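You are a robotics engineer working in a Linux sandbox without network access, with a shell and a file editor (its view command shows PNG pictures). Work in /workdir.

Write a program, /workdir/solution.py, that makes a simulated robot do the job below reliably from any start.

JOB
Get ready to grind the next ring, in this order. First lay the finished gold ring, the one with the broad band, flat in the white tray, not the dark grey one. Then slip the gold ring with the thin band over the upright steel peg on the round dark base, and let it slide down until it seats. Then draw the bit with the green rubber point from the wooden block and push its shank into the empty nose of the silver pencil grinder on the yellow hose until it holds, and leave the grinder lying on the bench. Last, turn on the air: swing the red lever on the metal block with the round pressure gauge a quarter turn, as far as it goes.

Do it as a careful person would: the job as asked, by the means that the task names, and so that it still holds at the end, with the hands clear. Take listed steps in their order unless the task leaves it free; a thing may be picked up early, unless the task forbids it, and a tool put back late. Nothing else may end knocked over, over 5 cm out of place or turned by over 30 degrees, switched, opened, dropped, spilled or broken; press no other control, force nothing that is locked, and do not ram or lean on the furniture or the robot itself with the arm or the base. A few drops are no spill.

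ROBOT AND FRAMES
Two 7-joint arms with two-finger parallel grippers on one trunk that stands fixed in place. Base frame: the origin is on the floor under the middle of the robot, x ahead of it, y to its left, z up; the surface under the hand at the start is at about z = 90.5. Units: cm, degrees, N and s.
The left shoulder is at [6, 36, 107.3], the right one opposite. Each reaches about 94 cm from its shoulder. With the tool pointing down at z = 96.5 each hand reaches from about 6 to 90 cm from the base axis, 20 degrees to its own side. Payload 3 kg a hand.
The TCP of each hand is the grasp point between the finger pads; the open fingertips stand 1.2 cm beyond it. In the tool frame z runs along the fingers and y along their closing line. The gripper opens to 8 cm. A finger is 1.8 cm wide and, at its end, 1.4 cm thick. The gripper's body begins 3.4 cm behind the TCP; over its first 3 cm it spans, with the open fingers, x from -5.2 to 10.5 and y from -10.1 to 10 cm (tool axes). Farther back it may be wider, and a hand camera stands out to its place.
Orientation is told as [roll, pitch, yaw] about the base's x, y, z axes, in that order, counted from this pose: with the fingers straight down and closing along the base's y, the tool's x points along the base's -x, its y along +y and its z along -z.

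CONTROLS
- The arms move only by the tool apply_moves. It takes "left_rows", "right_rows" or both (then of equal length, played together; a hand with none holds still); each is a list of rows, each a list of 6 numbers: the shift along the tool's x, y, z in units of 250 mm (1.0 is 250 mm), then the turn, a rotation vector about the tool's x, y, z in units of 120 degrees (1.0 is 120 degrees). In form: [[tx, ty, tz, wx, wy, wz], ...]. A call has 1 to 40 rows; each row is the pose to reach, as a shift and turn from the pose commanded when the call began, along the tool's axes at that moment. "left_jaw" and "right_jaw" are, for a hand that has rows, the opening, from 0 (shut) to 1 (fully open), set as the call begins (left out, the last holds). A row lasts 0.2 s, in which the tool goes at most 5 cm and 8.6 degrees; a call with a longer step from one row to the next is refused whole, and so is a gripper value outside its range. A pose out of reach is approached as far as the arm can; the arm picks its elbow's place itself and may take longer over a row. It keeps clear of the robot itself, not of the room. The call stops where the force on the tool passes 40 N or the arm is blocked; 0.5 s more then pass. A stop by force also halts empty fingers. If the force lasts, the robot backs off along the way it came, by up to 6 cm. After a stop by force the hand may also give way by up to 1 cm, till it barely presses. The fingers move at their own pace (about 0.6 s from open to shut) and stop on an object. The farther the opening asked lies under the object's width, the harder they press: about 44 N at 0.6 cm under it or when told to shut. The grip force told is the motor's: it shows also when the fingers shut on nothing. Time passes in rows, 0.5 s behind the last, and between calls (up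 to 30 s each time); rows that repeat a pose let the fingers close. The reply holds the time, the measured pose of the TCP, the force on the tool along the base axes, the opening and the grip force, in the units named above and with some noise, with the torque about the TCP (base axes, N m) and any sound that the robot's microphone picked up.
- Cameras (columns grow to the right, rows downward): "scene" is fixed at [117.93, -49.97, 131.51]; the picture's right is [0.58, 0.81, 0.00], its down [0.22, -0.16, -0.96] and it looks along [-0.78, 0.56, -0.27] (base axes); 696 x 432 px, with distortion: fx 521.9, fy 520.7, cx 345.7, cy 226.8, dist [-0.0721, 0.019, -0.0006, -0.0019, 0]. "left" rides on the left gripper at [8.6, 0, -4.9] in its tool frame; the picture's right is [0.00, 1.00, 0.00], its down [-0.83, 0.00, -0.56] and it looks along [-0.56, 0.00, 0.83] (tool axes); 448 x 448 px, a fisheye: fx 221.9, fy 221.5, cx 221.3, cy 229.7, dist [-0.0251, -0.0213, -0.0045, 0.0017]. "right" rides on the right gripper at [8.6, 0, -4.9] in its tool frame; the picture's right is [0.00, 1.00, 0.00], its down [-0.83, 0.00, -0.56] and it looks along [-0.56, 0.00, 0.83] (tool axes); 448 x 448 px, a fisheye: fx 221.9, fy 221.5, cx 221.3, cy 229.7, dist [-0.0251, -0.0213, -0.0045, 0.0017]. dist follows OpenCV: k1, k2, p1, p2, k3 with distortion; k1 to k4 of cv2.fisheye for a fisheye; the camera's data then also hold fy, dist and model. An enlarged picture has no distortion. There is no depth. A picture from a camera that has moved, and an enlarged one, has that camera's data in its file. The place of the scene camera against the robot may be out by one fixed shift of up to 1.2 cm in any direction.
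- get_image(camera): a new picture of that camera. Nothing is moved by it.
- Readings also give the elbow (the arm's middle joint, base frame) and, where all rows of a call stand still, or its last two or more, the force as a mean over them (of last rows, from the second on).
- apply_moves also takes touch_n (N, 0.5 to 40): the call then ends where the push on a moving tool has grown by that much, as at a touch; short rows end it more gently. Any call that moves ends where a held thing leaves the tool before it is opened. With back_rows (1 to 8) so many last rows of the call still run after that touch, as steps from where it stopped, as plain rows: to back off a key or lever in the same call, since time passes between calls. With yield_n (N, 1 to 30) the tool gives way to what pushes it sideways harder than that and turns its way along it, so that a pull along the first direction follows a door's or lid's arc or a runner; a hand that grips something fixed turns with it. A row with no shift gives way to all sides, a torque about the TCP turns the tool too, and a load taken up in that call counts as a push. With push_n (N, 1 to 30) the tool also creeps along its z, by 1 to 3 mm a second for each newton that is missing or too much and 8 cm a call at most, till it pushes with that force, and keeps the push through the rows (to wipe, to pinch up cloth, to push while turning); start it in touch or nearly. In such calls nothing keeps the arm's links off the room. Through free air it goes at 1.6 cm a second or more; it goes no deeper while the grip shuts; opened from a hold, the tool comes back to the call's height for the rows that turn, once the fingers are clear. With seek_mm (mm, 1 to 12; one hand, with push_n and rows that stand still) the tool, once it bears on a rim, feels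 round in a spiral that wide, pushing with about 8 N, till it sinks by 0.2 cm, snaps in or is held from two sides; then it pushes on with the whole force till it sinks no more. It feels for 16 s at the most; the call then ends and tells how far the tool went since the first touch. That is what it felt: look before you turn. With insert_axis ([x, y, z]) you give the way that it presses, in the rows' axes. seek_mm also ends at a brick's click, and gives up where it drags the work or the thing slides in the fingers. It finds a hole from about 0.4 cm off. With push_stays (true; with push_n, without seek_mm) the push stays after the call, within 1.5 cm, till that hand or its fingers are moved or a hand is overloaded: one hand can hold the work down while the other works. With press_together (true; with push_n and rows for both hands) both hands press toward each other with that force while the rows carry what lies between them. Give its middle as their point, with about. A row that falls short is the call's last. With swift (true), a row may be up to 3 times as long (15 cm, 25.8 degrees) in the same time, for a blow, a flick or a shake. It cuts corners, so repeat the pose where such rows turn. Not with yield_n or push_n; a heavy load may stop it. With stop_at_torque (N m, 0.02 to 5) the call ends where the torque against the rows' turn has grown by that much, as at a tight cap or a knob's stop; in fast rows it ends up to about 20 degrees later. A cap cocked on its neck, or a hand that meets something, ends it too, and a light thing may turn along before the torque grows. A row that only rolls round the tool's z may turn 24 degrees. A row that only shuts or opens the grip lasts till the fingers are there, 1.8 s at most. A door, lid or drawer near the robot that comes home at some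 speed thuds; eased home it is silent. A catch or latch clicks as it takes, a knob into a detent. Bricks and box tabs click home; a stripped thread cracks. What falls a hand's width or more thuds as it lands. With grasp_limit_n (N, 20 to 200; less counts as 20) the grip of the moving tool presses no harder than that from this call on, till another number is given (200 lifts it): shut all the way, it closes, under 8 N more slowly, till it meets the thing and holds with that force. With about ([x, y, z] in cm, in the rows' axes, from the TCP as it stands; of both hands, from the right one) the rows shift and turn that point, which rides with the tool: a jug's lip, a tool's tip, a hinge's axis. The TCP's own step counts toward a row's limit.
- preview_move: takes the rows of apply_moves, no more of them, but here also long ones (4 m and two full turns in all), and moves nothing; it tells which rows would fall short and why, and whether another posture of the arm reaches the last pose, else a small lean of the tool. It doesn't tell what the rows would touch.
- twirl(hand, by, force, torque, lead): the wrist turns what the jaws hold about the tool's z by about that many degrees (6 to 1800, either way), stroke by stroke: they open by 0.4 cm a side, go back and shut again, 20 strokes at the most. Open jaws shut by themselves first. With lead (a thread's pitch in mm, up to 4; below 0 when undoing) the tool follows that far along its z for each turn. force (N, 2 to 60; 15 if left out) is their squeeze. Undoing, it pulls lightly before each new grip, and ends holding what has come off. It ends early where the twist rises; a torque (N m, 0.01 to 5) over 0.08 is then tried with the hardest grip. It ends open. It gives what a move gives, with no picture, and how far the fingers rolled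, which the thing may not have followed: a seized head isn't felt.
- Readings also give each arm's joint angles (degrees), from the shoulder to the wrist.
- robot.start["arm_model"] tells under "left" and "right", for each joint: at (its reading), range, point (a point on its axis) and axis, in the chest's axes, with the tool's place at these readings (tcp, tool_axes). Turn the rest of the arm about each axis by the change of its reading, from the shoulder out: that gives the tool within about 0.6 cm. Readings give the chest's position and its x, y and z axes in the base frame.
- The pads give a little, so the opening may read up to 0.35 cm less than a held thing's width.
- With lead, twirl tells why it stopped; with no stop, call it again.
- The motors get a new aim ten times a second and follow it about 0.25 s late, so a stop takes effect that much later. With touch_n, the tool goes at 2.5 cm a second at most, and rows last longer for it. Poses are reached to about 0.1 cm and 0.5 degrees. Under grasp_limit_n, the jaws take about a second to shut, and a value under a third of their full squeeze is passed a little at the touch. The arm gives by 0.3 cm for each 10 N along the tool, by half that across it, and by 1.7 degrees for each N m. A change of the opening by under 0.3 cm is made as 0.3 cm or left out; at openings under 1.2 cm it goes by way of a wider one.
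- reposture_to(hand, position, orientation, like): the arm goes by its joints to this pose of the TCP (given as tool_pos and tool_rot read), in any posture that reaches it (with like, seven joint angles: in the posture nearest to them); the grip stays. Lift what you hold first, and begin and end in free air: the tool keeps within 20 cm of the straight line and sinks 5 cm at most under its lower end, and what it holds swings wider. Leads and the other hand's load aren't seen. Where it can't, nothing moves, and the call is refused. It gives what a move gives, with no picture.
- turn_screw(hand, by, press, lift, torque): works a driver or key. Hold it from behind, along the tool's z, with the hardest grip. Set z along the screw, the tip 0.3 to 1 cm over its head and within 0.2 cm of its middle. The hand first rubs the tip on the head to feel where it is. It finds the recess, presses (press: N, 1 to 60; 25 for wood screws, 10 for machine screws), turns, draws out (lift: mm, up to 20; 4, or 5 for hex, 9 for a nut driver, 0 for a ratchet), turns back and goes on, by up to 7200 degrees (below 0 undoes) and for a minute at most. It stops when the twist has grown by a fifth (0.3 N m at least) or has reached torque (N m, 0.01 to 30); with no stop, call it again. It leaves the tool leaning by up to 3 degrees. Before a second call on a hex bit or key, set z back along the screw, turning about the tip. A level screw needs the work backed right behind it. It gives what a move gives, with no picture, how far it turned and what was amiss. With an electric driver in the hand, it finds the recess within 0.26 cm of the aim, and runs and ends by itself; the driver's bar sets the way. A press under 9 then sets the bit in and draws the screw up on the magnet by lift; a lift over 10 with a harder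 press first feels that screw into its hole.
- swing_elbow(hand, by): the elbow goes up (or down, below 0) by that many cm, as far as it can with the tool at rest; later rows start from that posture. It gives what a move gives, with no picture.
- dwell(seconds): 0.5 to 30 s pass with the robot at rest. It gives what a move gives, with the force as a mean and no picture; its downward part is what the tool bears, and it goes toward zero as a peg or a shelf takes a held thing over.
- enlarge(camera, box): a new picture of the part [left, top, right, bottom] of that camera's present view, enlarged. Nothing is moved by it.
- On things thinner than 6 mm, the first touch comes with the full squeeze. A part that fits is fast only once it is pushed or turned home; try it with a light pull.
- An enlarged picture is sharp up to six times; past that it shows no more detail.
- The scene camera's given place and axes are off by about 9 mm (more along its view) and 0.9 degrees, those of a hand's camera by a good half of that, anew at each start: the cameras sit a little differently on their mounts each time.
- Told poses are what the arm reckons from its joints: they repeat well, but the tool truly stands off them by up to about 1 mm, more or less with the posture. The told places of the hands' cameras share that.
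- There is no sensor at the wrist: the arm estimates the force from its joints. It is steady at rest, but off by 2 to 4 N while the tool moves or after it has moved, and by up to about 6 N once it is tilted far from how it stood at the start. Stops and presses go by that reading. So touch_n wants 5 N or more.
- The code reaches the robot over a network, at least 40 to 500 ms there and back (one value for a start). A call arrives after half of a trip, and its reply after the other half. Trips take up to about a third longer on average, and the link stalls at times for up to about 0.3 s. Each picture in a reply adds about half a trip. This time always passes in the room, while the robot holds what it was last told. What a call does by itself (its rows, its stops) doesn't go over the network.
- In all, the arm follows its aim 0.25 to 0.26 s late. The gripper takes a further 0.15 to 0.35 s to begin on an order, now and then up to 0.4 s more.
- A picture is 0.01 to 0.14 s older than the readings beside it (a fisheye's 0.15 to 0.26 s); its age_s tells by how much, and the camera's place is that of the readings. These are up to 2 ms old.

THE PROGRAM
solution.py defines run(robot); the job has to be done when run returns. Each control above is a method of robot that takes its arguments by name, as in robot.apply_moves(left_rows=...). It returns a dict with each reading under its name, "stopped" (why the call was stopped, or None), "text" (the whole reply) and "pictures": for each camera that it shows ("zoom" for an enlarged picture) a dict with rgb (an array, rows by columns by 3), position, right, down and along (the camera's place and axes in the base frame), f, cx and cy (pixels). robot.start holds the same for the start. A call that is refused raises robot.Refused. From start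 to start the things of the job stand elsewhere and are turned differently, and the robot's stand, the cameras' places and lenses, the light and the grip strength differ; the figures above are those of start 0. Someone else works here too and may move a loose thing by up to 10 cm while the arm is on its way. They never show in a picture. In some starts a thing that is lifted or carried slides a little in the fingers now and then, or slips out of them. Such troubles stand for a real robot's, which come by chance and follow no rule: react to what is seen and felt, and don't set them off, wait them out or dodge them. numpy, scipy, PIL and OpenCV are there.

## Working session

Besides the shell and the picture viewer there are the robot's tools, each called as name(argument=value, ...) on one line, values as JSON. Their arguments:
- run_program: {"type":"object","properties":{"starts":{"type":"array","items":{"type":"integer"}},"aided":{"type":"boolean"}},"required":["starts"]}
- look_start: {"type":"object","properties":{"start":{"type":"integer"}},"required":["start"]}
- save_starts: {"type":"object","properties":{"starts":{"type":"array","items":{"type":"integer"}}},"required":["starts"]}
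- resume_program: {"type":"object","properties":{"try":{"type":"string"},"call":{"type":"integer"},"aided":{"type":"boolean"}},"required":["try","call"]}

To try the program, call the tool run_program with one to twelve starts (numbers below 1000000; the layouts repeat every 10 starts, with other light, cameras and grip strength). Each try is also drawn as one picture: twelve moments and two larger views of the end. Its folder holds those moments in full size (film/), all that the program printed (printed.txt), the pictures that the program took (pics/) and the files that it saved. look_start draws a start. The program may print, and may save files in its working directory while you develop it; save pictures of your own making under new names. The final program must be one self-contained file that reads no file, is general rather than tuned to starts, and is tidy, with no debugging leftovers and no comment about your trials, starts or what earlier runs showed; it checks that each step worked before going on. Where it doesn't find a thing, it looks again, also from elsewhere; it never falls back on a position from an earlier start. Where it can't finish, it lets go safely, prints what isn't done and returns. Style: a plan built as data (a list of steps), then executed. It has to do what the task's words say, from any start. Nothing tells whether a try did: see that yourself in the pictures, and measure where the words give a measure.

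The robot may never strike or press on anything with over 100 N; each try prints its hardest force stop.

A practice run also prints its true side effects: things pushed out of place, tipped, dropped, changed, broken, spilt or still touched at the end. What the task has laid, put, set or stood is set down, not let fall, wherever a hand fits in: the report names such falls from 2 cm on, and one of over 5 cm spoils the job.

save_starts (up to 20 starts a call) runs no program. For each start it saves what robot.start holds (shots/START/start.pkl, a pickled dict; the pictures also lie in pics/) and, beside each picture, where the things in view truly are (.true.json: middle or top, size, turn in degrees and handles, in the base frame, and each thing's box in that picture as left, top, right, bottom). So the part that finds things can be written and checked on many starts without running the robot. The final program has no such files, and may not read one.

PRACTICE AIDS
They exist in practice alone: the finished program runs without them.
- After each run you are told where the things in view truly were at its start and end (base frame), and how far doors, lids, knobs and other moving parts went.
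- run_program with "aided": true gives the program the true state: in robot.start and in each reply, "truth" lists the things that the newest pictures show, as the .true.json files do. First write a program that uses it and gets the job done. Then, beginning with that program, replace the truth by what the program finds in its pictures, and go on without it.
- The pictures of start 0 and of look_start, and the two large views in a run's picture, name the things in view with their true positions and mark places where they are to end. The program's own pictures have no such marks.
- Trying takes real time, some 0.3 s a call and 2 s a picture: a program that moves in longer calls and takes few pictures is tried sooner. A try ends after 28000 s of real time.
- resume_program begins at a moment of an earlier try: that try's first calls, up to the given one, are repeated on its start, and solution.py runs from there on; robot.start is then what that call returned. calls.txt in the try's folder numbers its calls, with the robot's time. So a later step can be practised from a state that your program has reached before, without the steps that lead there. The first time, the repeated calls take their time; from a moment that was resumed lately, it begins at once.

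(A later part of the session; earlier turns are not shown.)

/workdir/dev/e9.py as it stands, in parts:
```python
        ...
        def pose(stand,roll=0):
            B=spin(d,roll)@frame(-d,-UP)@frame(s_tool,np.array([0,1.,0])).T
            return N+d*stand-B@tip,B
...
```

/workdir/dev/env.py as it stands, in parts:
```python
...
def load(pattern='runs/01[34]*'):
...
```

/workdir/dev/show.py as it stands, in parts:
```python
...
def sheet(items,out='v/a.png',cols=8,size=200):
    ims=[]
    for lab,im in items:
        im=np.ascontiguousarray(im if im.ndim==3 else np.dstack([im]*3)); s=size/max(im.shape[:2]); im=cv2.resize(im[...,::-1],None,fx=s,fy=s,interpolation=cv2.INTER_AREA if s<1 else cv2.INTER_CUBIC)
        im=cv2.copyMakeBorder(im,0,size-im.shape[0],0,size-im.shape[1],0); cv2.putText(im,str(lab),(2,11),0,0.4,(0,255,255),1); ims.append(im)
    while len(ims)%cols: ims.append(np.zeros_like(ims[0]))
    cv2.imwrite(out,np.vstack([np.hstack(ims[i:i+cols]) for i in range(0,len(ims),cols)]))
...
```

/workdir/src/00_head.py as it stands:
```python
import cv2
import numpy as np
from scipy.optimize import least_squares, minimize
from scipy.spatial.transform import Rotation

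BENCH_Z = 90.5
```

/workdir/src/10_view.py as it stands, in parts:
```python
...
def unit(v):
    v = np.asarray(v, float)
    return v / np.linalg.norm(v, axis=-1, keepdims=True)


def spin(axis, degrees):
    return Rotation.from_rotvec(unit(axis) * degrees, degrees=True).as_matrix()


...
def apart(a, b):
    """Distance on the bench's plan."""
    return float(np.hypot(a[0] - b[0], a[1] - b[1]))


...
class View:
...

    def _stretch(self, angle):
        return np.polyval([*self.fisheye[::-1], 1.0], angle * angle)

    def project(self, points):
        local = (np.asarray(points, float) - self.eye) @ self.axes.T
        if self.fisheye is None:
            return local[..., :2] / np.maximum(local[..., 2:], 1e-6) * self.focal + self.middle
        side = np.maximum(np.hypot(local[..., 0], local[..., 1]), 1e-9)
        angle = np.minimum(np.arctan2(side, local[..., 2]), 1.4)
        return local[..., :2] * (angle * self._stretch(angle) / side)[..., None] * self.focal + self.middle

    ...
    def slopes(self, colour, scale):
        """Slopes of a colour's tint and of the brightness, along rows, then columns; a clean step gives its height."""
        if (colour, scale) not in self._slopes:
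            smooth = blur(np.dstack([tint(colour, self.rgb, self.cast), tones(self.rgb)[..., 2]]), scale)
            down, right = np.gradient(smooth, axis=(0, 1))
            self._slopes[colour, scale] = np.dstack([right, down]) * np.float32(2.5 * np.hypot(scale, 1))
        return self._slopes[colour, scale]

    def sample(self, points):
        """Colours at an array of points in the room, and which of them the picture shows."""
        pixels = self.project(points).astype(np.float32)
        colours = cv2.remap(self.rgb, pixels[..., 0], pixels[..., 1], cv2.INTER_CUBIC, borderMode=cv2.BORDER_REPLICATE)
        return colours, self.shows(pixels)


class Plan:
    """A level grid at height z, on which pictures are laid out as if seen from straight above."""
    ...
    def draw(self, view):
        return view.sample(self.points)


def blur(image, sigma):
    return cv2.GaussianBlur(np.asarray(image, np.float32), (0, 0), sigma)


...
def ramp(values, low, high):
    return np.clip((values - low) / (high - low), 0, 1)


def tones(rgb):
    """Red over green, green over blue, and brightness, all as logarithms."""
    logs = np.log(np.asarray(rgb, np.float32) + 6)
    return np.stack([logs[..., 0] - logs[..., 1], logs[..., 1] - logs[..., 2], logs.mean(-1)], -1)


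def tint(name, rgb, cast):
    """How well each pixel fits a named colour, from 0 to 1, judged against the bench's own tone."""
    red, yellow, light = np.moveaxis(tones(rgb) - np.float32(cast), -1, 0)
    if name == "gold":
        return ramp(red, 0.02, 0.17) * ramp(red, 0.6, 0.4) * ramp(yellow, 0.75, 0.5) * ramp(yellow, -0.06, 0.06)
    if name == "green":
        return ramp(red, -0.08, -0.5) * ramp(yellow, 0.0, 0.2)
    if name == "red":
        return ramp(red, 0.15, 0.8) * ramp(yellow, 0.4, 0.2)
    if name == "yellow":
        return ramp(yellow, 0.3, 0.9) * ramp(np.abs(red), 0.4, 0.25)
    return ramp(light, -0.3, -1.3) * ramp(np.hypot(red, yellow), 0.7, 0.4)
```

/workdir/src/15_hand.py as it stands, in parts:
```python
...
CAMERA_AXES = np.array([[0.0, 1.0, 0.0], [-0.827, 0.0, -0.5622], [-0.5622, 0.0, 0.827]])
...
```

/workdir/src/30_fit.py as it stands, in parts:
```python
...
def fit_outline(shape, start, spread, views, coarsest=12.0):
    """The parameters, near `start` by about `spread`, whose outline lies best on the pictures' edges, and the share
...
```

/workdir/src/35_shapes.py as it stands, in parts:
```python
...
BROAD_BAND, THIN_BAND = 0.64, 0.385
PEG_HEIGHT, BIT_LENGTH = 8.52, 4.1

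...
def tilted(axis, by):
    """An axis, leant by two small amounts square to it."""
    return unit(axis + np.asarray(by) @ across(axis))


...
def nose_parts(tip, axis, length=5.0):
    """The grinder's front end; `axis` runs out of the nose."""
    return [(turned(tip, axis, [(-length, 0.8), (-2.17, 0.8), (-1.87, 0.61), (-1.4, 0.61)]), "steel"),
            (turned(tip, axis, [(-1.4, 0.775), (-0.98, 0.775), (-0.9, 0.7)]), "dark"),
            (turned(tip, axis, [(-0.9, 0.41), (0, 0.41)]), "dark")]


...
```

View /workdir/v/a.png

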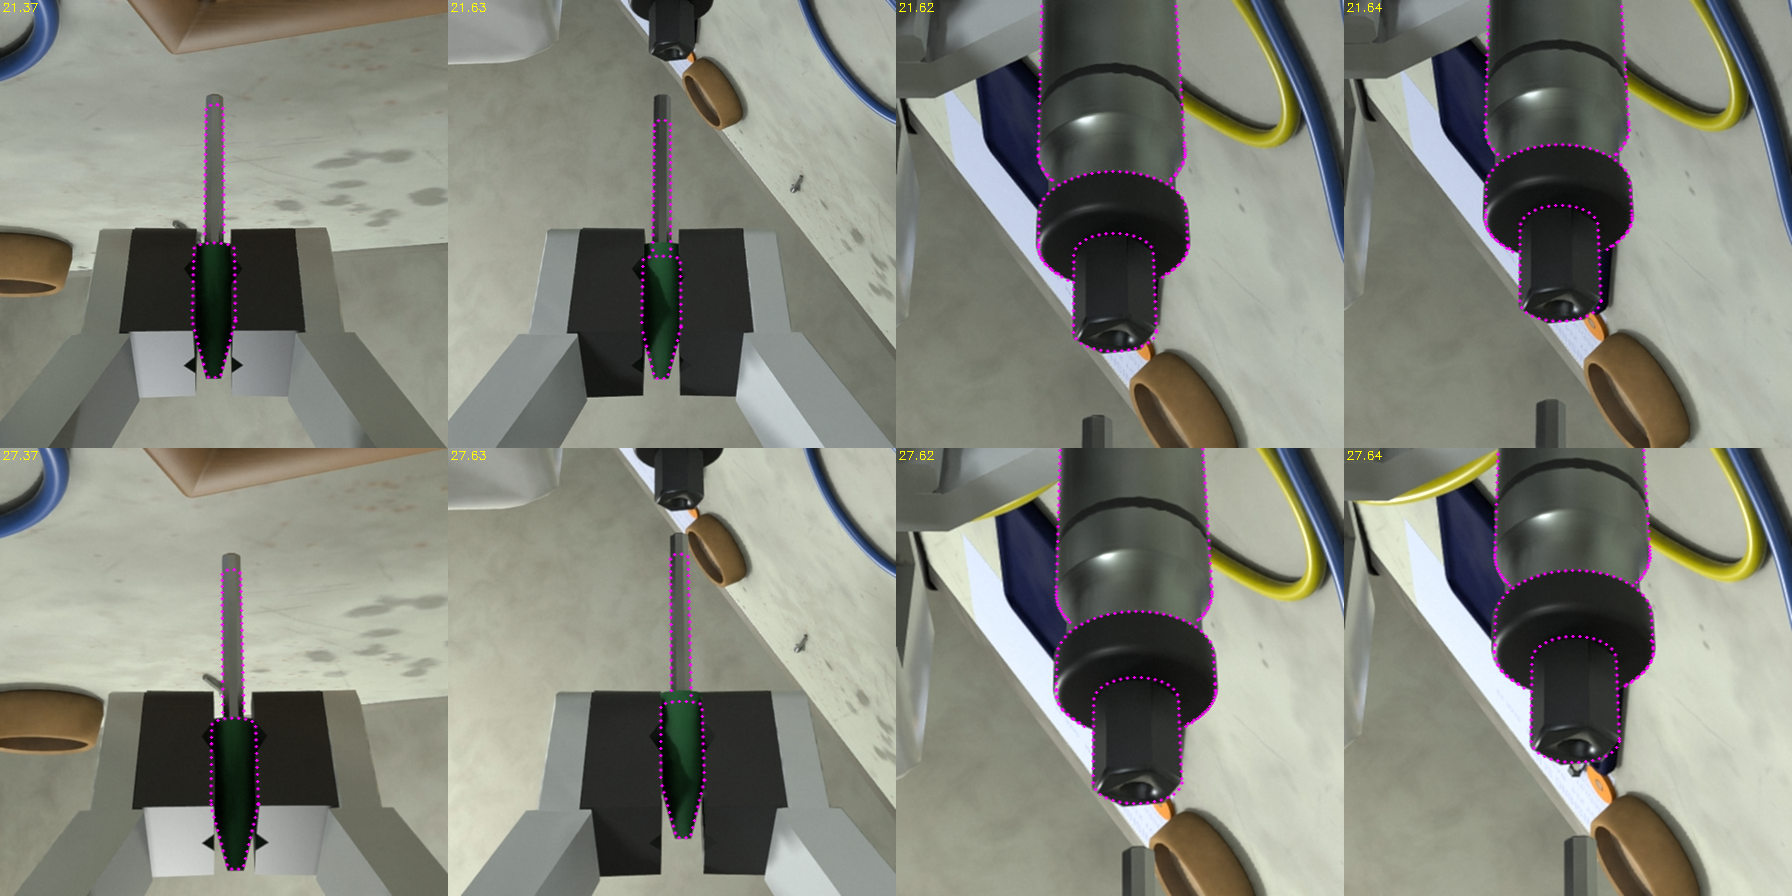

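```bash
cd /workdir; cat > src/37_bit.py <<'E'
def window(image, rows, columns, cell):
    """For each pixel, the mean over a box that reaches so far (cm, from and to) along rows and columns from it."""
    reach = int(np.abs([rows, columns]).max() / cell) + 1
    steps = np.arange(-reach, reach + 1) * cell
    kernel = np.outer(*[(steps >= low - cell / 2) & (steps <= high + cell / 2) for low, high in (rows, columns)])
    return cv2.filter2D(image, -1, kernel.astype(np.float32) / kernel.sum(), borderType=cv2.BORDER_REPLICATE)


def measure_held_bit(views, point, slant):
    """The tip of the shank and its slant in the hand, near a guess; all in the tool's frame, as the views are.
    The distance from the camera follows from the bit's known length."""
    cell, sideways = 0.0125, np.array([0.0, 1.0, 0.0])

    def direction(degrees):
        return spin(sideways, degrees)[:, 2]

    lengths, widths = np.arange(-1.2, 5.8, cell), np.arange(-0.5, 0.5, cell)
    strip = point + lengths[:, None, None] * direction(slant) + widths[:, None] * sideways
    scores = np.zeros((3, *strip.shape[:2]))
    for view in views:
        colours = view.sample(strip)[0]
        green = tint("green", tones(colours) - view.cast)
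        ends, sides = np.log1p(np.abs(np.gradient(blur(tones(colours)[..., 2], 1.0))) / 0.02)
        shank = np.sqrt(window(sides, (0, 0), (-0.15, -0.14), cell) * window(sides, (0, 0), (0.14, 0.15), cell))
        step = window(green, (0, 0.15), (-0.05, 0.05), cell) - window(green, (-0.15, 0), (-0.05, 0.05), cell)
        scores += [step + window(green, (0.2, 1.4), (-0.2, 0.2), cell) - window(green, (-0.8, -0.1), (-0.1, 0.1), cell),
                   window(green, (-1.0, -0.2), (-0.3, 0.3), cell) - step,
                   window(shank, (-1.5, -0.1), (0, 0), cell) - window(shank, (0.05, 0.35), (0, 0), cell)
                   + 0.5 * window(ends, (0, 0), (-0.08, 0.08), cell)]
    scores[2, lengths < BIT_LENGTH - 1.4] = 0
    marks = np.array([strip[np.unravel_index(score.argmax(), score.shape)] for score in scores])
    eye = views[0].eye
    rays = unit(marks - eye)

    def misses(x):
        axis, inward = direction(x[3]), direction(x[3] - 90)
        rims = x[:3] + np.outer([0, 1.69, BIT_LENGTH], axis)
        rims -= np.outer(np.array([-0.095, 0.31, 0.15]) * np.sign(rays @ axis), inward)
        return np.r_[np.cross(rims - eye, rays)[:, 1] / 0.015, np.cross(rims - eye, rays)[2, [0, 2]] / 0.015, (x[3] - slant) / 4]

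    fit = least_squares(misses, [*point, slant])
    return fit.x[:3] + BIT_LENGTH * direction(fit.x[3]), fit.x[3], scores.max((1, 2)) / len(views), fit.cost, marks
E
python3 - <<'E'
s=open('src/10_view.py').read()
s=s.replace("def tint(name, rgb, cast):","def tint(name, tone):").replace("np.moveaxis(tones(rgb) - np.float32(cast), -1, 0)","np.moveaxis(np.float32(tone), -1, 0)")
s=s.replace("tint(colour, self.rgb, self.cast)","tint(colour, tones(self.rgb) - self.cast)")
s=s.replace('''    def _stretch(self''','''    def seen_from(self, place, axes):
        """The same view in the frame of a tool at this pose."""
        view = copy.copy(self)
        view.eye, view.axes = (self.eye - place) @ axes, self.axes @ axes
        return view

    def _stretch(self''')
open('src/10_view.py','w').write(s)
E
sed -i 's/^import cv2/import copy\n\nimport cv2/' src/00_head.py
cat > dev/t_nose2.py <<'E'
exec(open('dev/env.py').read())
D=load()
items=[]
def tnose(T):
    c=T['knurled throttle collar']; d=unit(c['axis']); return (np.array(c['pivot'])+d*15+np.array(T['pencil air grinder']['centre'])+d*7.5+np.array(c['centre'])+d*9.8)/3,d
for s,sh in D.items():
    if s==20: continue
    Q=[]
    for x in [x for x in sh if x['tag']=='bit_hand']:
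        p,A=x['place'],x['axes']
        if s==23: p=p-A@[.45,.05,.24]
        v=x['view'].seen_from(p,A)
        tip,sl,sc,cost,marks=measure_held_bit([v],np.array([-.26,0,-.65]),22)
        Q.append([*tip,sl,*sc,cost])
        if s in(21,27,24,26) and len(Q) in (2,6):
            im=v.rgb.copy()
            for m in v.project(marks): cv2.circle(im,tuple(m.round().astype(int).tolist()),2,(255,0,255),-1)
            items.append((x['id'],im))
    Q=np.array(Q); print(s,'bit',np.median(Q,0),'min',Q.min(0)[4:7],'x',Q[:,0],Q[:,3].round())
    tip=np.median(Q,0)[:3]
    for x in [x for x in sh if x['tag'] in('nose','nose_touch')][4:]:
        p,A=x['place'],x['axes']
        if s==23: p=p-A@[.45,.05,.24]
        N,d=tnose(x['T'])
        f=lambda q:nose_parts(q[:3],tilted(d,q[3:]))
        q,g=fit_outline(f,[*N,0,0],[.3,.3,.3,.04,.04],[x['view']],20)
        e=p+A@tip-q[:3]
        print('  ',x['tag'],round(g,2),' tip off: along %.2f y %.2f other %.2f'%(e@d,e@A[:,1],e@np.cross(d,A[:,1])))
sheet(items,cols=4,size=448)
E
python3 dev/t_nose2.py
```

```text
21 bit [ 1.43 -0.01  3.07 22.04  1.89  1.76  2.79  0.01] min [1.88 1.75 2.06] x [1.42 1.42 1.42 1.44 2.37 1.44] [23. 22. 21. 22. 33. 22.]
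   nose 0.86  tip off: along 1.07 y -0.09 other -0.16
   nose_touch 0.81  tip off: along -0.32 y -0.03 other -0.12
22 bit [ 1.43  0.01  3.47 23.43  1.88  1.78  2.07  0.07] min [1.87 1.73 1.46] x [1.31 1.4  1.42 1.45 1.43 2.79] [23. 24. 23. 24. 22. 40.]
   nose 0.8  tip off: along 1.15 y -0.17 other 0.10
   nose_touch 0.81  tip off: along 0.14 y -0.08 other 0.07
23 bit [ 2.02  0.07  3.29 22.88  1.9   1.92  2.75  0.03] min [1.89 1.91 1.78] x [1.98 1.92 2.02 2.02 2.02 2.02] [23. 22. 22. 23. 23. 23.]
   nose 0.64  tip off: along 1.14 y -0.04 other 0.16
   nose_touch 0.77  tip off: along -0.31 y 0.01 other -0.09
24 bit [ 1.37  0.    3.02 21.71  1.89  1.79  2.84  0.01] min [1.88 1.75 2.07] x [1.37 1.34 1.42 1.39 1.37 1.37] [22. 23. 21. 22. 22. 22.]
   nose 0.83  tip off: along 1.15 y -0.00 other -0.03
   nose_touch 0.72  tip off: along -0.30 y 0.02 other -0.04
25 bit [ 1.27  0.02  3.18 21.88  1.89  1.76  2.63  0.01] min [1.85 1.72 1.81] x [1.28 1.28 1.25 1.26 1.25 1.28] [22. 22. 21. 22. 21. 22.]
   nose 0.75  tip off: along 0.99 y -0.16 other -0.11
   nose_touch 0.69  tip off: along 0.00 y -0.09 other -0.20
26 bit [ 1.14  0.04  3.4  22.9   1.88  1.72  2.59  0.03] min [1.85 1.66 1.37] x [1.09 1.11 1.14 1.14 1.14 1.15] [24. 24. 23. 23. 23. 22.]
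   nose 0.79  tip off: along 1.03 y -0.14 other -0.06
   nose_touch 0.77  tip off: along 0.14 y -0.10 other 0.03
27 bit [ 1.54  0.04  3.24 22.49  1.89  1.83  2.75  0.01] min [1.89 1.73 2.09] x [1.43 1.48 1.55 1.53 1.55 1.55] [23. 23. 22. 22. 22. 22.]
   nose 0.82  tip off: along 0.99 y 0.03 other -0.11
   nose_touch 0.81  tip off: along -0.31 y -0.00 other -0.08
28 bit [ 1.53 -0.04  3.06 22.16  1.9   1.84   nan  0.01] min [1.9  1.82  nan] x [1.53 1.53 1.02 1.5  1.55 1.55] [ 23.  23. -30.  21.  22.  22.]
   nose 0.86  tip off: along 1.11 y -0.17 other -0.07
   nose_touch 0.81  tip off: along -0.26 y -0.05 other -0.05
29 bit [ 1.33  0.02  3.25 22.39  1.89  1.73  2.66  0.01] min [1.87 1.7  1.95] x [1.32 1.32 1.35 1.32 1.35 1.35] [23. 23. 22. 23. 22. 22.]
   nose 0.79  tip off: along 1.18 y 0.02 other -0.03
   nose_touch 0.8  tip off: along -0.30 y -0.00 other -0.09/workdir/src/37_bit.py:24: RuntimeWarning: invalid value encountered in sqrt
  shank = np.sqrt(window(sides, (0, 0), (-0.15, -0.14), cell) * window(sides, (0, 0), (0.14, 0.15), cell))
```

View /workdir/v/a.png

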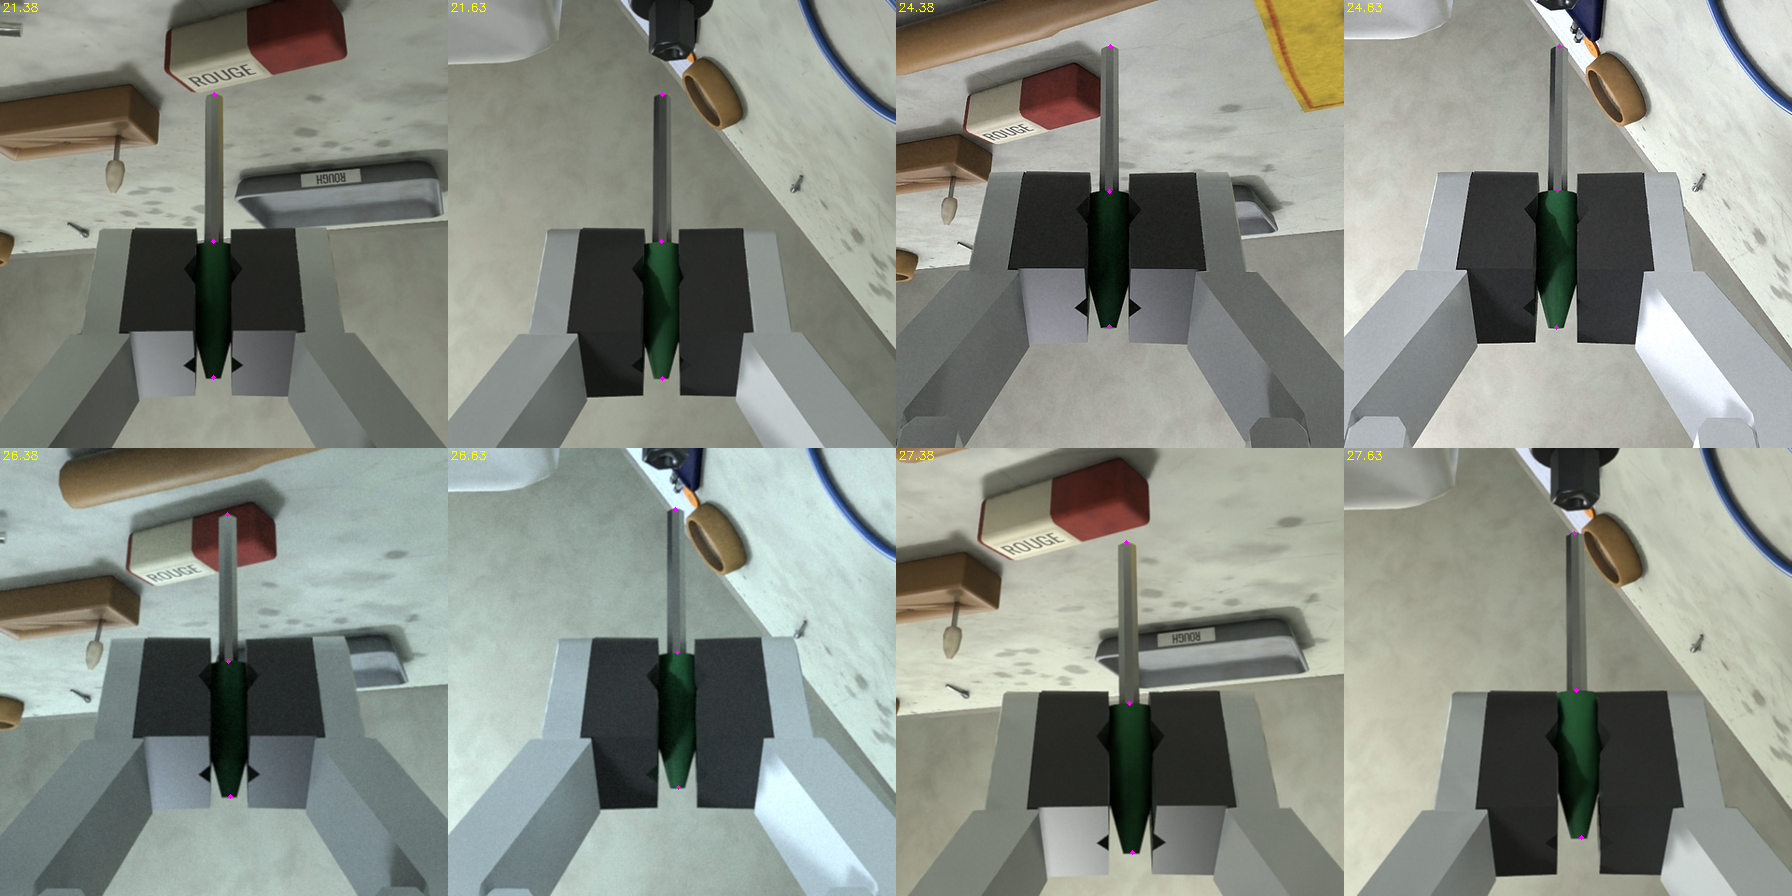

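```bash
cd /workdir
sed -i 's/8.52, 4.1$/8.52, 4.07/' src/35_shapes.py
python3 - <<'E'
s=open('src/10_view.py').read()
a=s.index("def tint(")
s=s[:a]+'''def tint(name, tone):
    """How well each pixel fits a named colour, up to 1, from its tones less those of the bench."""
    red, yellow, light = np.moveaxis(np.float32(tone), -1, 0)
    if name == "gold":
        return ramp(red, 0.02, 0.17) * ramp(red, 0.6, 0.4) * ramp(yellow, 0.75, 0.5) * ramp(yellow, -0.06, 0.06)
    if name == "green":
        return ramp(red, -0.08, -0.5) * ramp(yellow, 0.0, 0.2)
    if name == "red":
        return ramp(red, 0.15, 0.8) * ramp(yellow, 0.4, 0.2)
    if name == "yellow":
        return ramp(yellow, 0.3, 0.9) * ramp(np.abs(red), 0.4, 0.25)
    if name == "white":
        return ramp(red - yellow, 0.0, 0.07) * ramp(np.hypot(red, yellow), 0.2, 0.14) * ramp(light, -0.8, -0.45)
    if name == "warm":
        return (np.clip(red, -0.1, 0.15) - 2 * ramp(red, 0.28, 0.6) * 0.15) / 0.15
    if name == "coloured":
        return ramp(np.abs(red), 0.0, 0.15)
    return ramp(light, -0.3, -1.3) * ramp(np.hypot(red, yellow), 0.7, 0.4)


'''
open('src/10_view.py','w').write(s)
E
cat > src/40_search.py <<'E'
# ---------------------------------------------------------------- searching the bench

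def hoop(inner, outer):
    return lambda u, v: (np.hypot(u, v) >= inner) & (np.hypot(u, v) <= outer)


def bars(start, end, inner, outer):
    return lambda u, v: (u >= start) & (u <= end) & (np.abs(v) >= inner) & (np.abs(v) <= outer)


def frame(length, width, border):
    return lambda u, v: np.abs(np.maximum(np.abs(u) - length, np.abs(v) - width) - border / 2) <= border / 2


# How a thing looks from above: at which height over the bench, its reach from its origin, the headings to try,
# the least score, and the (colour, region, weight) terms of the score.
Pattern = namedtuple("Pattern", "height reach headings least terms")
RING = Pattern(0.3, 2.3, [0], 0.06, [("warm", hoop(0.65, 1.1), 1), ("coloured", hoop(1.5, 2.3), -1),
                                     ("gold", hoop(0, 0.35), -0.3)])
PEG = Pattern(1.8, 6.0, [0], 0.25, [("dark", hoop(0, 3.3), 1), ("dark", hoop(4.4, 6.0), -1)])
TRAY = Pattern(1.2, 11.0, range(-90, 90, 6), 0.2, [("white", bars(-6.4, 6.4, 0, 4.4), 1), ("white", frame(7.2, 5.2, 1.5), -1)])
BIT = Pattern(4.2, 2.5, [0], 0.1, [("green", hoop(0, 0.4), 1), ("green", hoop(1.8, 2.5), -2)])
GRINDER = Pattern(0.9, 17.0, range(0, 360, 4), 0.3,
                  [("dark", bars(-12, 0, 0, 0.6), 1.5), ("dark", bars(-12, 0, 1.4, 2.2), -1.5), ("dark", bars(0.8, 2.5, 0, 0.6), -0.3),
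                   ("yellow", bars(-16.4, -15.3, 0, 0.35), 0.4), ("yellow", bars(-14.4, 0, 0, 0.6), -3)])
LEVER = Pattern(6.4, 5.0, range(0, 180, 6), 0.3, [("red", bars(-2.6, 2.6, 0, 0.4), 1), ("red", frame(3.3, 1.0, 1.2), -2)])


def chart(views, plan):
    """The tones on a plan, each cell drawn mostly from the nearest camera that shows it."""
    total, weights = 0.0, 1e-9
    for view in views:
        colours, shown = plan.draw(view)
        weight = (shown * (30 / np.linalg.norm(plan.points - view.eye, axis=-1)) ** 8)[..., None]
        total, weights = total + (tones(colours) - view.cast) * weight, weights + weight
    return total / weights


def search(pattern, views, middle, half, count=1):
    """The likeliest (place, heading) pairs of a pattern within `half` of a point on the bench, best first."""
    cell = float(np.clip(pattern.reach / 30, 0.12, 0.25))
    plan = Plan(middle, np.add(half, pattern.reach), cell, middle[2] + pattern.height)
    tone = blur(chart(views, plan), 0.7)
    layers = {colour: tint(colour, tone) for colour, _, _ in pattern.terms}
    reach = int(pattern.reach / cell)
    x, y = np.mgrid[-reach:reach + 1, -reach:reach + 1] * cell
    scores = np.zeros((len(pattern.headings), *plan.shape), np.float32)
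    for score, (cos, sin, _) in zip(scores, map(along, pattern.headings)):
        for colour, region, weight in pattern.terms:
            kernel = np.float32(region(x * cos + y * sin, y * cos - x * sin))
            score += weight * cv2.filter2D(layers[colour], -1, kernel / kernel.sum())
    best = np.where((np.abs(plan.points - middle)[..., :2] <= half).all(-1), scores.max(0), 0)
    found = []
    while len(found) < count and best.max() > pattern.least:
        cell_at = np.unravel_index(best.argmax(), best.shape)
        found.append((plan.points[cell_at], pattern.headings[scores[(..., *cell_at)].argmax()], float(best.max())))
        best[np.linalg.norm(plan.points - plan.points[cell_at], axis=-1) < 2.2] = 0
    return found


E
sed -i 's/^import copy/import copy\nfrom collections import namedtuple/' src/00_head.py
cat > dev/t_find.py <<'E'
exec(open('dev/env.py').read())
D=load()
for s,sh in D.items():
    T={}
    for x in sh[::-1]: T.update(x['T'])
    L=[x['view'] for x in sh if x['tag']=='survey' and x['side']=='left']; R=[x['view'] for x in sh if x['tag']=='survey' and x['side']=='right']
    c=T['knurled throttle collar']; tip=np.array(c['pivot'])+15*unit(c['axis'])
    out=[]
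    for n,P,V,mid,half,tr in(('ring',RING,L,[55,22],[28,40],[T['broad cast ring']['centre'],T['rough ring']['centre']]),('peg',PEG,L,[55,22],[28,40],[T['steel ring peg.top']['top']]),('tray',TRAY,L,[55,22],[28,40],[T['white ring tray']['centre']]),
        ('bit',BIT,L,[62,22],[32,40],[T['green rubber point']['centre']]),('gr',GRINDER,R,[60,-15],[28,28],[tip]),('lev',LEVER,R,[60,-15],[28,28],[np.array(T['red air cock']['pivot'])-[0,2.1,0]])):
        t=time.time(); F=search(P,V,np.array([*mid,90.5]),half,4 if n=='ring' else 2)
        out.append(n+' '+' '.join((f'*{min(apart(p,q) for q in tr):.1f}' if min(apart(p,q) for q in tr)<2.2 else str(p[:2].round().astype(int)))+(f'@{h}' if len(P.headings)>1 else '')+f':{v:.2f}' for p,h,v in F))
    print(s,' | '.join(out))
x=[x for x in sh if x['tag']=='nose'][0]; print({k:v for k,v in x['pic'].items() if k!='rgb'},x['axes']@CAMERA_AXES[2])
E
time python3 dev/t_find.py
```

```text
20 ring [83 38]:0.47 *0.3:0.45 [68 53]:0.43 [83 53]:0.42 | peg *1.2:0.73 [45 -6]:0.46 | tray *0.2@0:0.57 [48 46]@-6:0.43 | bit *0.2:0.44 [ 30 -14]:0.23 | gr [ 68 -39]@92:0.73 [ 68 -37]@96:0.66 | lev [ 39 -43]@84:0.36
21 ring [77 43]:0.45 [62 57]:0.40 [62 27]:0.39 [77 58]:0.39 | peg *0.2:0.67 [29 14]:0.38 | tray [38 50]@12:0.41 *0.7@18:0.40 | bit *0.2:0.52 [ 30 -13]:0.18 | gr [32  7]@68:0.94 [32 10]@72:0.92 | lev [ 36 -39]@120:0.33
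22 ring [73 52]:0.42 *0.1:0.39 *0.1:0.38 [73 22]:0.35 | peg *0.7:0.50 [36 57]:0.43 | tray *0.0@-6:0.54 [55 48]@-6:0.34 | bit [ 31 -14]:0.20 [ 30 -16]:0.14 | gr [42 13]@268:0.64 [44 11]@276:0.58 | lev 
23 ring [83 43]:0.45 [82 57]:0.40 [68 57]:0.39 [68 27]:0.35 | peg *0.1:0.45 [35 58]:0.39 | tray *0.2@48:0.51 [41 43]@84:0.43 | bit *0.1:0.64 [ 32 -12]:0.26 | gr [68 12]@88:0.78 [ 67 -34]@96:0.76 | lev 
24 ring [82 47]:0.47 *0.0:0.46 [68 47]:0.45 [82 33]:0.43 | peg *0.9:0.65 [46 -6]:0.44 | tray *0.2@84:0.47 [51 50]@84:0.33 | bit *0.1:0.68 [ 32 -15]:0.21 | gr [67  3]@88:0.75 [ 67 -10]@268:0.74 | lev 
25 ring [82 37]:0.45 [68 52]:0.44 [82 52]:0.40 *0.3:0.40 | peg *0.6:0.70 *1.7:0.38 | tray *0.1@-24:0.52 [50 37]@-24:0.36 | bit *0.1:0.48 [ 32 -13]:0.26 | gr [68  8]@88:0.74 [ 68 -39]@96:0.73 | lev [ 39 -43]@96:0.33
26 ring [82 37]:0.44 [68 52]:0.43 [82 52]:0.39 *0.3:0.39 | peg *0.4:0.68 [34 56]:0.41 | tray *0.3@-12:0.49 [44 34]@-6:0.44 | bit *0.3:0.35 [ 31 -14]:0.30 | gr [ 69 -39]@92:0.72 [70 12]@76:0.71 | lev 
27 ring [77 38]:0.44 [63 52]:0.42 [77 52]:0.41 [62 22]:0.40 | peg *0.7:0.47 [29 14]:0.38 | tray *0.3@-78:0.56 [50 44]@-78:0.40 | bit *0.2:0.43 [ 31 -14]:0.16 | gr [32  7]@68:0.88 [32 10]@72:0.83 | lev *0.6@96:0.69 [ 64 -32]@96:0.37
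28 ring [77 48]:0.47 [63 47]:0.45 [77 33]:0.45 *0.2:0.43 | peg *0.3:0.58 [29 15]:0.37 | tray *0.3@24:0.59 [46 32]@24:0.42 | bit *0.3:0.62 [ 31 -14]:0.18 | gr [32  4]@68:0.84 [32  6]@76:0.83 | lev *0.2@90:0.97 [ 64 -36]@96:0.51
29 ring [78 38]:0.46 [63 52]:0.42 *0.1:0.42 [63 22]:0.41 | peg *0.2:0.80 [42  6]:0.42 | tray *0.1@-90:0.50 *2.2@84:0.38 | bit *0.2:0.45 [ 31 -14]:0.24 | gr [32  8]@72:0.91 [32  6]@68:0.88 | lev *0.6@96:0.47 [ 41 -43]@6:0.41
{'position': array([ 46.47,   9.25, 110.17]), 'right': array([ 0.01,  0.57, -0.82]), 'down': array([0.56, 0.67, 0.48]), 'along': array([ 0.83, -0.47, -0.31]), 'f': 1323.4, 'cx': 225.9, 'cy': 409.9, 'age_s': 0.207} [ 0.83 -0.47 -0.31]
real	0m36.184s
user	0m35.625s
sys	0m1.102s
```

```bash
cd /workdir; python3 - <<'E'
s=open('src/10_view.py').read()
a=s.index('    if name == "warm"')
s=s[:a]+'''    if name == "warm":
        return ramp(red, 0.0, 0.15)
    if name == "brown":
        return ramp(red, 0.22, 0.4)
    if name == "cold":
        return ramp(red, -0.15, -0.5)
    if name == "plain":
        return ramp(np.hypot(red, yellow), 0.25, 0.12) * ramp(light, -1.0, -0.5)
    return ramp(light, -0.3, -1.3) * ramp(np.hypot(red, yellow), 0.7, 0.4)


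'''
open('src/10_view.py','w').write(s)
s=open('src/40_search.py').read()
a=s.index('# How a thing looks'); b=s.index('def chart')
s=s[:a]+'''# How a thing looks from above: at which height over the bench, its reach from its origin, the headings to try, and
# its signs. A sign is a colour, a region, and the colour's shares of that region that count as worst and as best.
Pattern = namedtuple("Pattern", "height reach headings signs")
RING = Pattern(0.3, 2.3, [0], [("warm", hoop(0.65, 1.1), 0.08, 0.8), ("warm", hoop(1.5, 2.3), 0.55, 0.0),
                               ("brown", hoop(0, 1.5), 0.25, 0.0), ("cold", hoop(0, 2.3), 0.5, 0.0),
                               ("yellow", hoop(0, 1.1), 0.3, 0.0)])
PEG = Pattern(1.8, 6.0, [0], [("dark", hoop(0, 3.3), 0.35, 1.0), ("plain", hoop(4.4, 6.0), 0.2, 0.9)])
TRAY = Pattern(1.2, 11.0, range(-90, 90, 6), [("white", bars(-6.4, 6.4, 0, 4.4), 0.2, 0.9),
                                              ("white", frame(7.2, 5.2, 1.5), 0.7, 0.0)])
BIT = Pattern(4.2, 2.5, [0], [("green", hoop(0, 0.4), 0.05, 0.9), ("cold", hoop(1.8, 2.5), 0.45, 0.0)])
GRINDER = Pattern(0.9, 17.0, range(0, 360, 4),
                  [("dark", bars(-12, 0, 0, 0.6), 0.1, 0.8), ("plain", bars(-12, 0, 1.4, 2.4), 0.4, 1.0),
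                   ("yellow", bars(-16.4, -15.3, 0, 0.35), 0.1, 0.9), ("yellow", bars(-14.4, -12, 0, 0.6), 0.3, 0.0)])
LEVER = Pattern(6.4, 5.0, range(0, 180, 6), [("red", bars(-2.6, 2.6, 0, 0.4), 0.3, 1.0),
                                             ("red", frame(3.3, 1.0, 1.2), 0.2, 0.0)])


'''+s[b:]
s=s.replace("for colour, _, _ in pattern.terms}","for colour, *_ in pattern.signs}").replace("scores = np.zeros((len","scores = np.ones((len")
s=s.replace("for colour, region, weight in pattern.terms:","for colour, region, worst, best in pattern.signs:").replace("score += weight * cv2.filter2D(layers[colour], -1, kernel / kernel.sum())","score *= ramp(cv2.filter2D(layers[colour], -1, kernel / kernel.sum()), worst, best)")
s=s.replace("pattern.least","0.04").replace("axis=-1) < 2.2]","axis=-1) < max(2.0, pattern.reach / 2)]")
open('src/40_search.py','w').write(s)
E
sed -i '$d' dev/t_find.py; time python3 dev/t_find.py
```

```text
20 ring *0.3:0.54 [68 22]:0.34 *0.2:0.29 [70 -3]:0.26 | peg *1.3:0.63 [36 -3]:0.17 | tray *0.3@0:0.54 [44 46]@0:0.26 | bit *0.2:0.46 | gr [ 40 -14]@212:0.12 [39 -5]@156:0.10 | lev [ 39 -39]@90:0.09
21 ring *0.2:0.40 [62 27]:0.36 *0.1:0.33 [61 40]:0.26 | peg *0.2:0.53 [31 -3]:0.21 | tray [38 50]@6:0.42 [44 51]@12:0.33 | bit *0.2:0.55 | gr *1.0@356:0.21 [34  4]@164:0.17 | lev [ 35 -36]@96:0.09
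22 ring *0.1:0.47 *0.1:0.43 [73 22]:0.38 [80 21]:0.34 | peg *0.5:0.43 [44  4]:0.14 | tray *0.3@-6:0.48 [47 49]@6:0.26 | bit  | gr [46  5]@140:0.10 | lev [ 43 -39]@84:0.06
23 ring *0.2:0.43 *0.2:0.38 [68 27]:0.28 [57 -1]:0.21 | peg [35 35]:0.19 [35 45]:0.19 | tray *0.4@48:0.49 [42 48]@-90:0.26 | bit *0.1:0.69 | gr *1.0@356:0.19 [ 68 -26]@284:0.14 | lev [ 39 -36]@84:0.04
24 ring *0.0:0.54 *0.1:0.46 [68 17]:0.42 [75 16]:0.30 | peg *1.2:0.52 [35 52]:0.18 | tray *0.2@84:0.39 [80 -2]@0:0.14 | bit *0.1:0.74 | gr [39 -6]@164:0.13 [ 68 -36]@288:0.11 | lev 
25 ring *0.3:0.46 [68 22]:0.43 *0.3:0.29 [67 34]:0.27 | peg *0.6:0.54 [36 -4]:0.16 | tray *0.1@-24:0.47 [43 40]@-18:0.23 | bit *0.1:0.50 | gr *0.4@0:0.10 [46  8]@120:0.10 | lev [ 39 -40]@84:0.05
26 ring *0.3:0.46 [68 21]:0.41 *0.2:0.39 [70 -3]:0.28 | peg *0.4:0.53 [35 51]:0.16 | tray *0.3@-12:0.48 [40 32]@30:0.27 | bit *0.3:0.35 | gr [44  7]@132:0.14 [ 69 -31]@288:0.12 | lev 
27 ring [62 22]:0.43 *0.2:0.41 [62 35]:0.26 *0.1:0.26 | peg [31 -3]:0.22 [31  0]:0.20 | tray *0.3@-78:0.54 [80  1]@-90:0.27 | bit *0.2:0.45 | gr [ 60 -43]@248:0.10 [ 64 -30]@292:0.07 | lev *0.6@96:0.55 [ 64 -32]@96:0.12
28 ring *0.2:0.49 [62 17]:0.44 *0.0:0.40 [61 29]:0.27 | peg *0.3:0.55 [30 15]:0.22 | tray *0.3@24:0.58 [81  1]@-90:0.25 | bit *0.3:0.67 | gr [ 64 -36]@284:0.16 *0.5@0:0.14 | lev *0.2@90:0.96 [ 64 -37]@96:0.29
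29 ring *0.1:0.49 [63 22]:0.44 *0.0:0.40 [62 34]:0.26 | peg *0.2:0.69 [32 -2]:0.21 | tray *0.4@-90:0.45 [80  2]@-84:0.22 | bit *0.2:0.48 | gr [46 10]@100:0.11 [ 64 -31]@288:0.09 | lev *0.6@96:0.24
real	0m33.634s
user	0m33.445s
sys	0m0.703s
```

```bash
cd /workdir; cat > /tmp/a.py <<'E'
exec(open('dev/env.py').read())
D=load()
rows=[]
for s,sh in D.items():
    T={}
    for x in sh[::-1]: T.update(x['T'])
    L=[x['view'] for x in sh if x['tag']=='survey' and x['side']=='left']; R=[x['view'] for x in sh if x['tag']=='survey' and x['side']=='right']
    c=T['knurled throttle collar']; tip=np.array(c['pivot'])+15*unit(c['axis'])
    ims=[]
    for V,p,z in((L,T['steel ring peg.top']['top'],92.3),(R,tip-[8,0,0],91.4),(L,T['white ring tray']['centre'],91.7)):
        t=chart(V,Plan(p,10,.12,z))
        ims.append(np.vstack([np.clip(200+t[...,2]*130,0,255),np.clip(128+(t[...,0]-t[...,1])*600,0,255)]))
    rows.append(np.vstack(ims))
    out=[]
    for V,p,z,r in((L,T['steel ring peg.top']['top'],92.3,3),(R,tip-[5,0,0],91.4,.5),(L,T['white ring tray']['centre'],91.7,4),(L,T['rough ring']['centre'],90.8,1.1),(L,T['broad cast ring']['centre'],90.8,1.1)):
        t=chart(V,Plan(p,r,.12,z)).reshape(-1,3); out.append(np.percentile(t,90 if r==1.1 else 50,axis=0))
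    print(s,*out)
cv2.imwrite('v/a.png',np.hstack(rows).astype(np.uint8))
E
python3 /tmp/a.py
```

```text
20 [-0.03 -0.07 -0.97] [-0.03 -0.04 -0.18] [ 0.01 -0.03  0.08] [ 0.09  0.06 -0.06] [0.06 0.06 0.09]
21 [-0.04 -0.08 -0.98] [-0.04 -0.03 -0.46] [ 0.01 -0.03  0.1 ] [0.06 0.04 0.08] [0.07 0.03 0.06]
22 [-0.04 -0.08 -0.96] [0. 0. 0.] [ 0.01 -0.03  0.02] [ 0.07  0.04 -0.18] [ 0.08  0.07 -0.21]
23 [-0.03 -0.08 -0.74] [-0.03 -0.05 -0.4 ] [ 0.02 -0.03 -0.03] [0.07 0.05 0.15] [ 0.08  0.07 -0.02]
24 [-0.04 -0.08 -0.86] [-0.03 -0.04 -0.3 ] [ 0.01 -0.03 -0.  ] [ 0.09  0.06 -0.1 ] [ 0.08  0.07 -0.06]
25 [-0.04 -0.08 -0.99] [-0.03 -0.04 -0.24] [ 0.01 -0.03  0.05] [ 0.07  0.04 -0.01] [0.06 0.06 0.05]
26 [-0.05 -0.09 -0.97] [-0.03 -0.05 -0.36] [ 0.01 -0.03  0.09] [ 0.08  0.05 -0.21] [ 0.07  0.05 -0.07]
27 [-0.04 -0.09 -0.71] [-0.04 -0.01 -0.35] [ 0.01 -0.03  0.1 ] [0.05 0.04 0.17] [ 0.07  0.05 -0.07]
28 [-0.03 -0.08 -1.08] [-0.05 -0.03 -0.4 ] [ 0.01 -0.04  0.19] [ 0.07  0.07 -0.15] [ 0.08  0.08 -0.12]
29 [-0.04 -0.08 -1.07] [-0.04 -0.01 -0.3 ] [ 0.01 -0.03  0.14] [ 0.07  0.03 -0.03] [ 0.09  0.07 -0.12]
```

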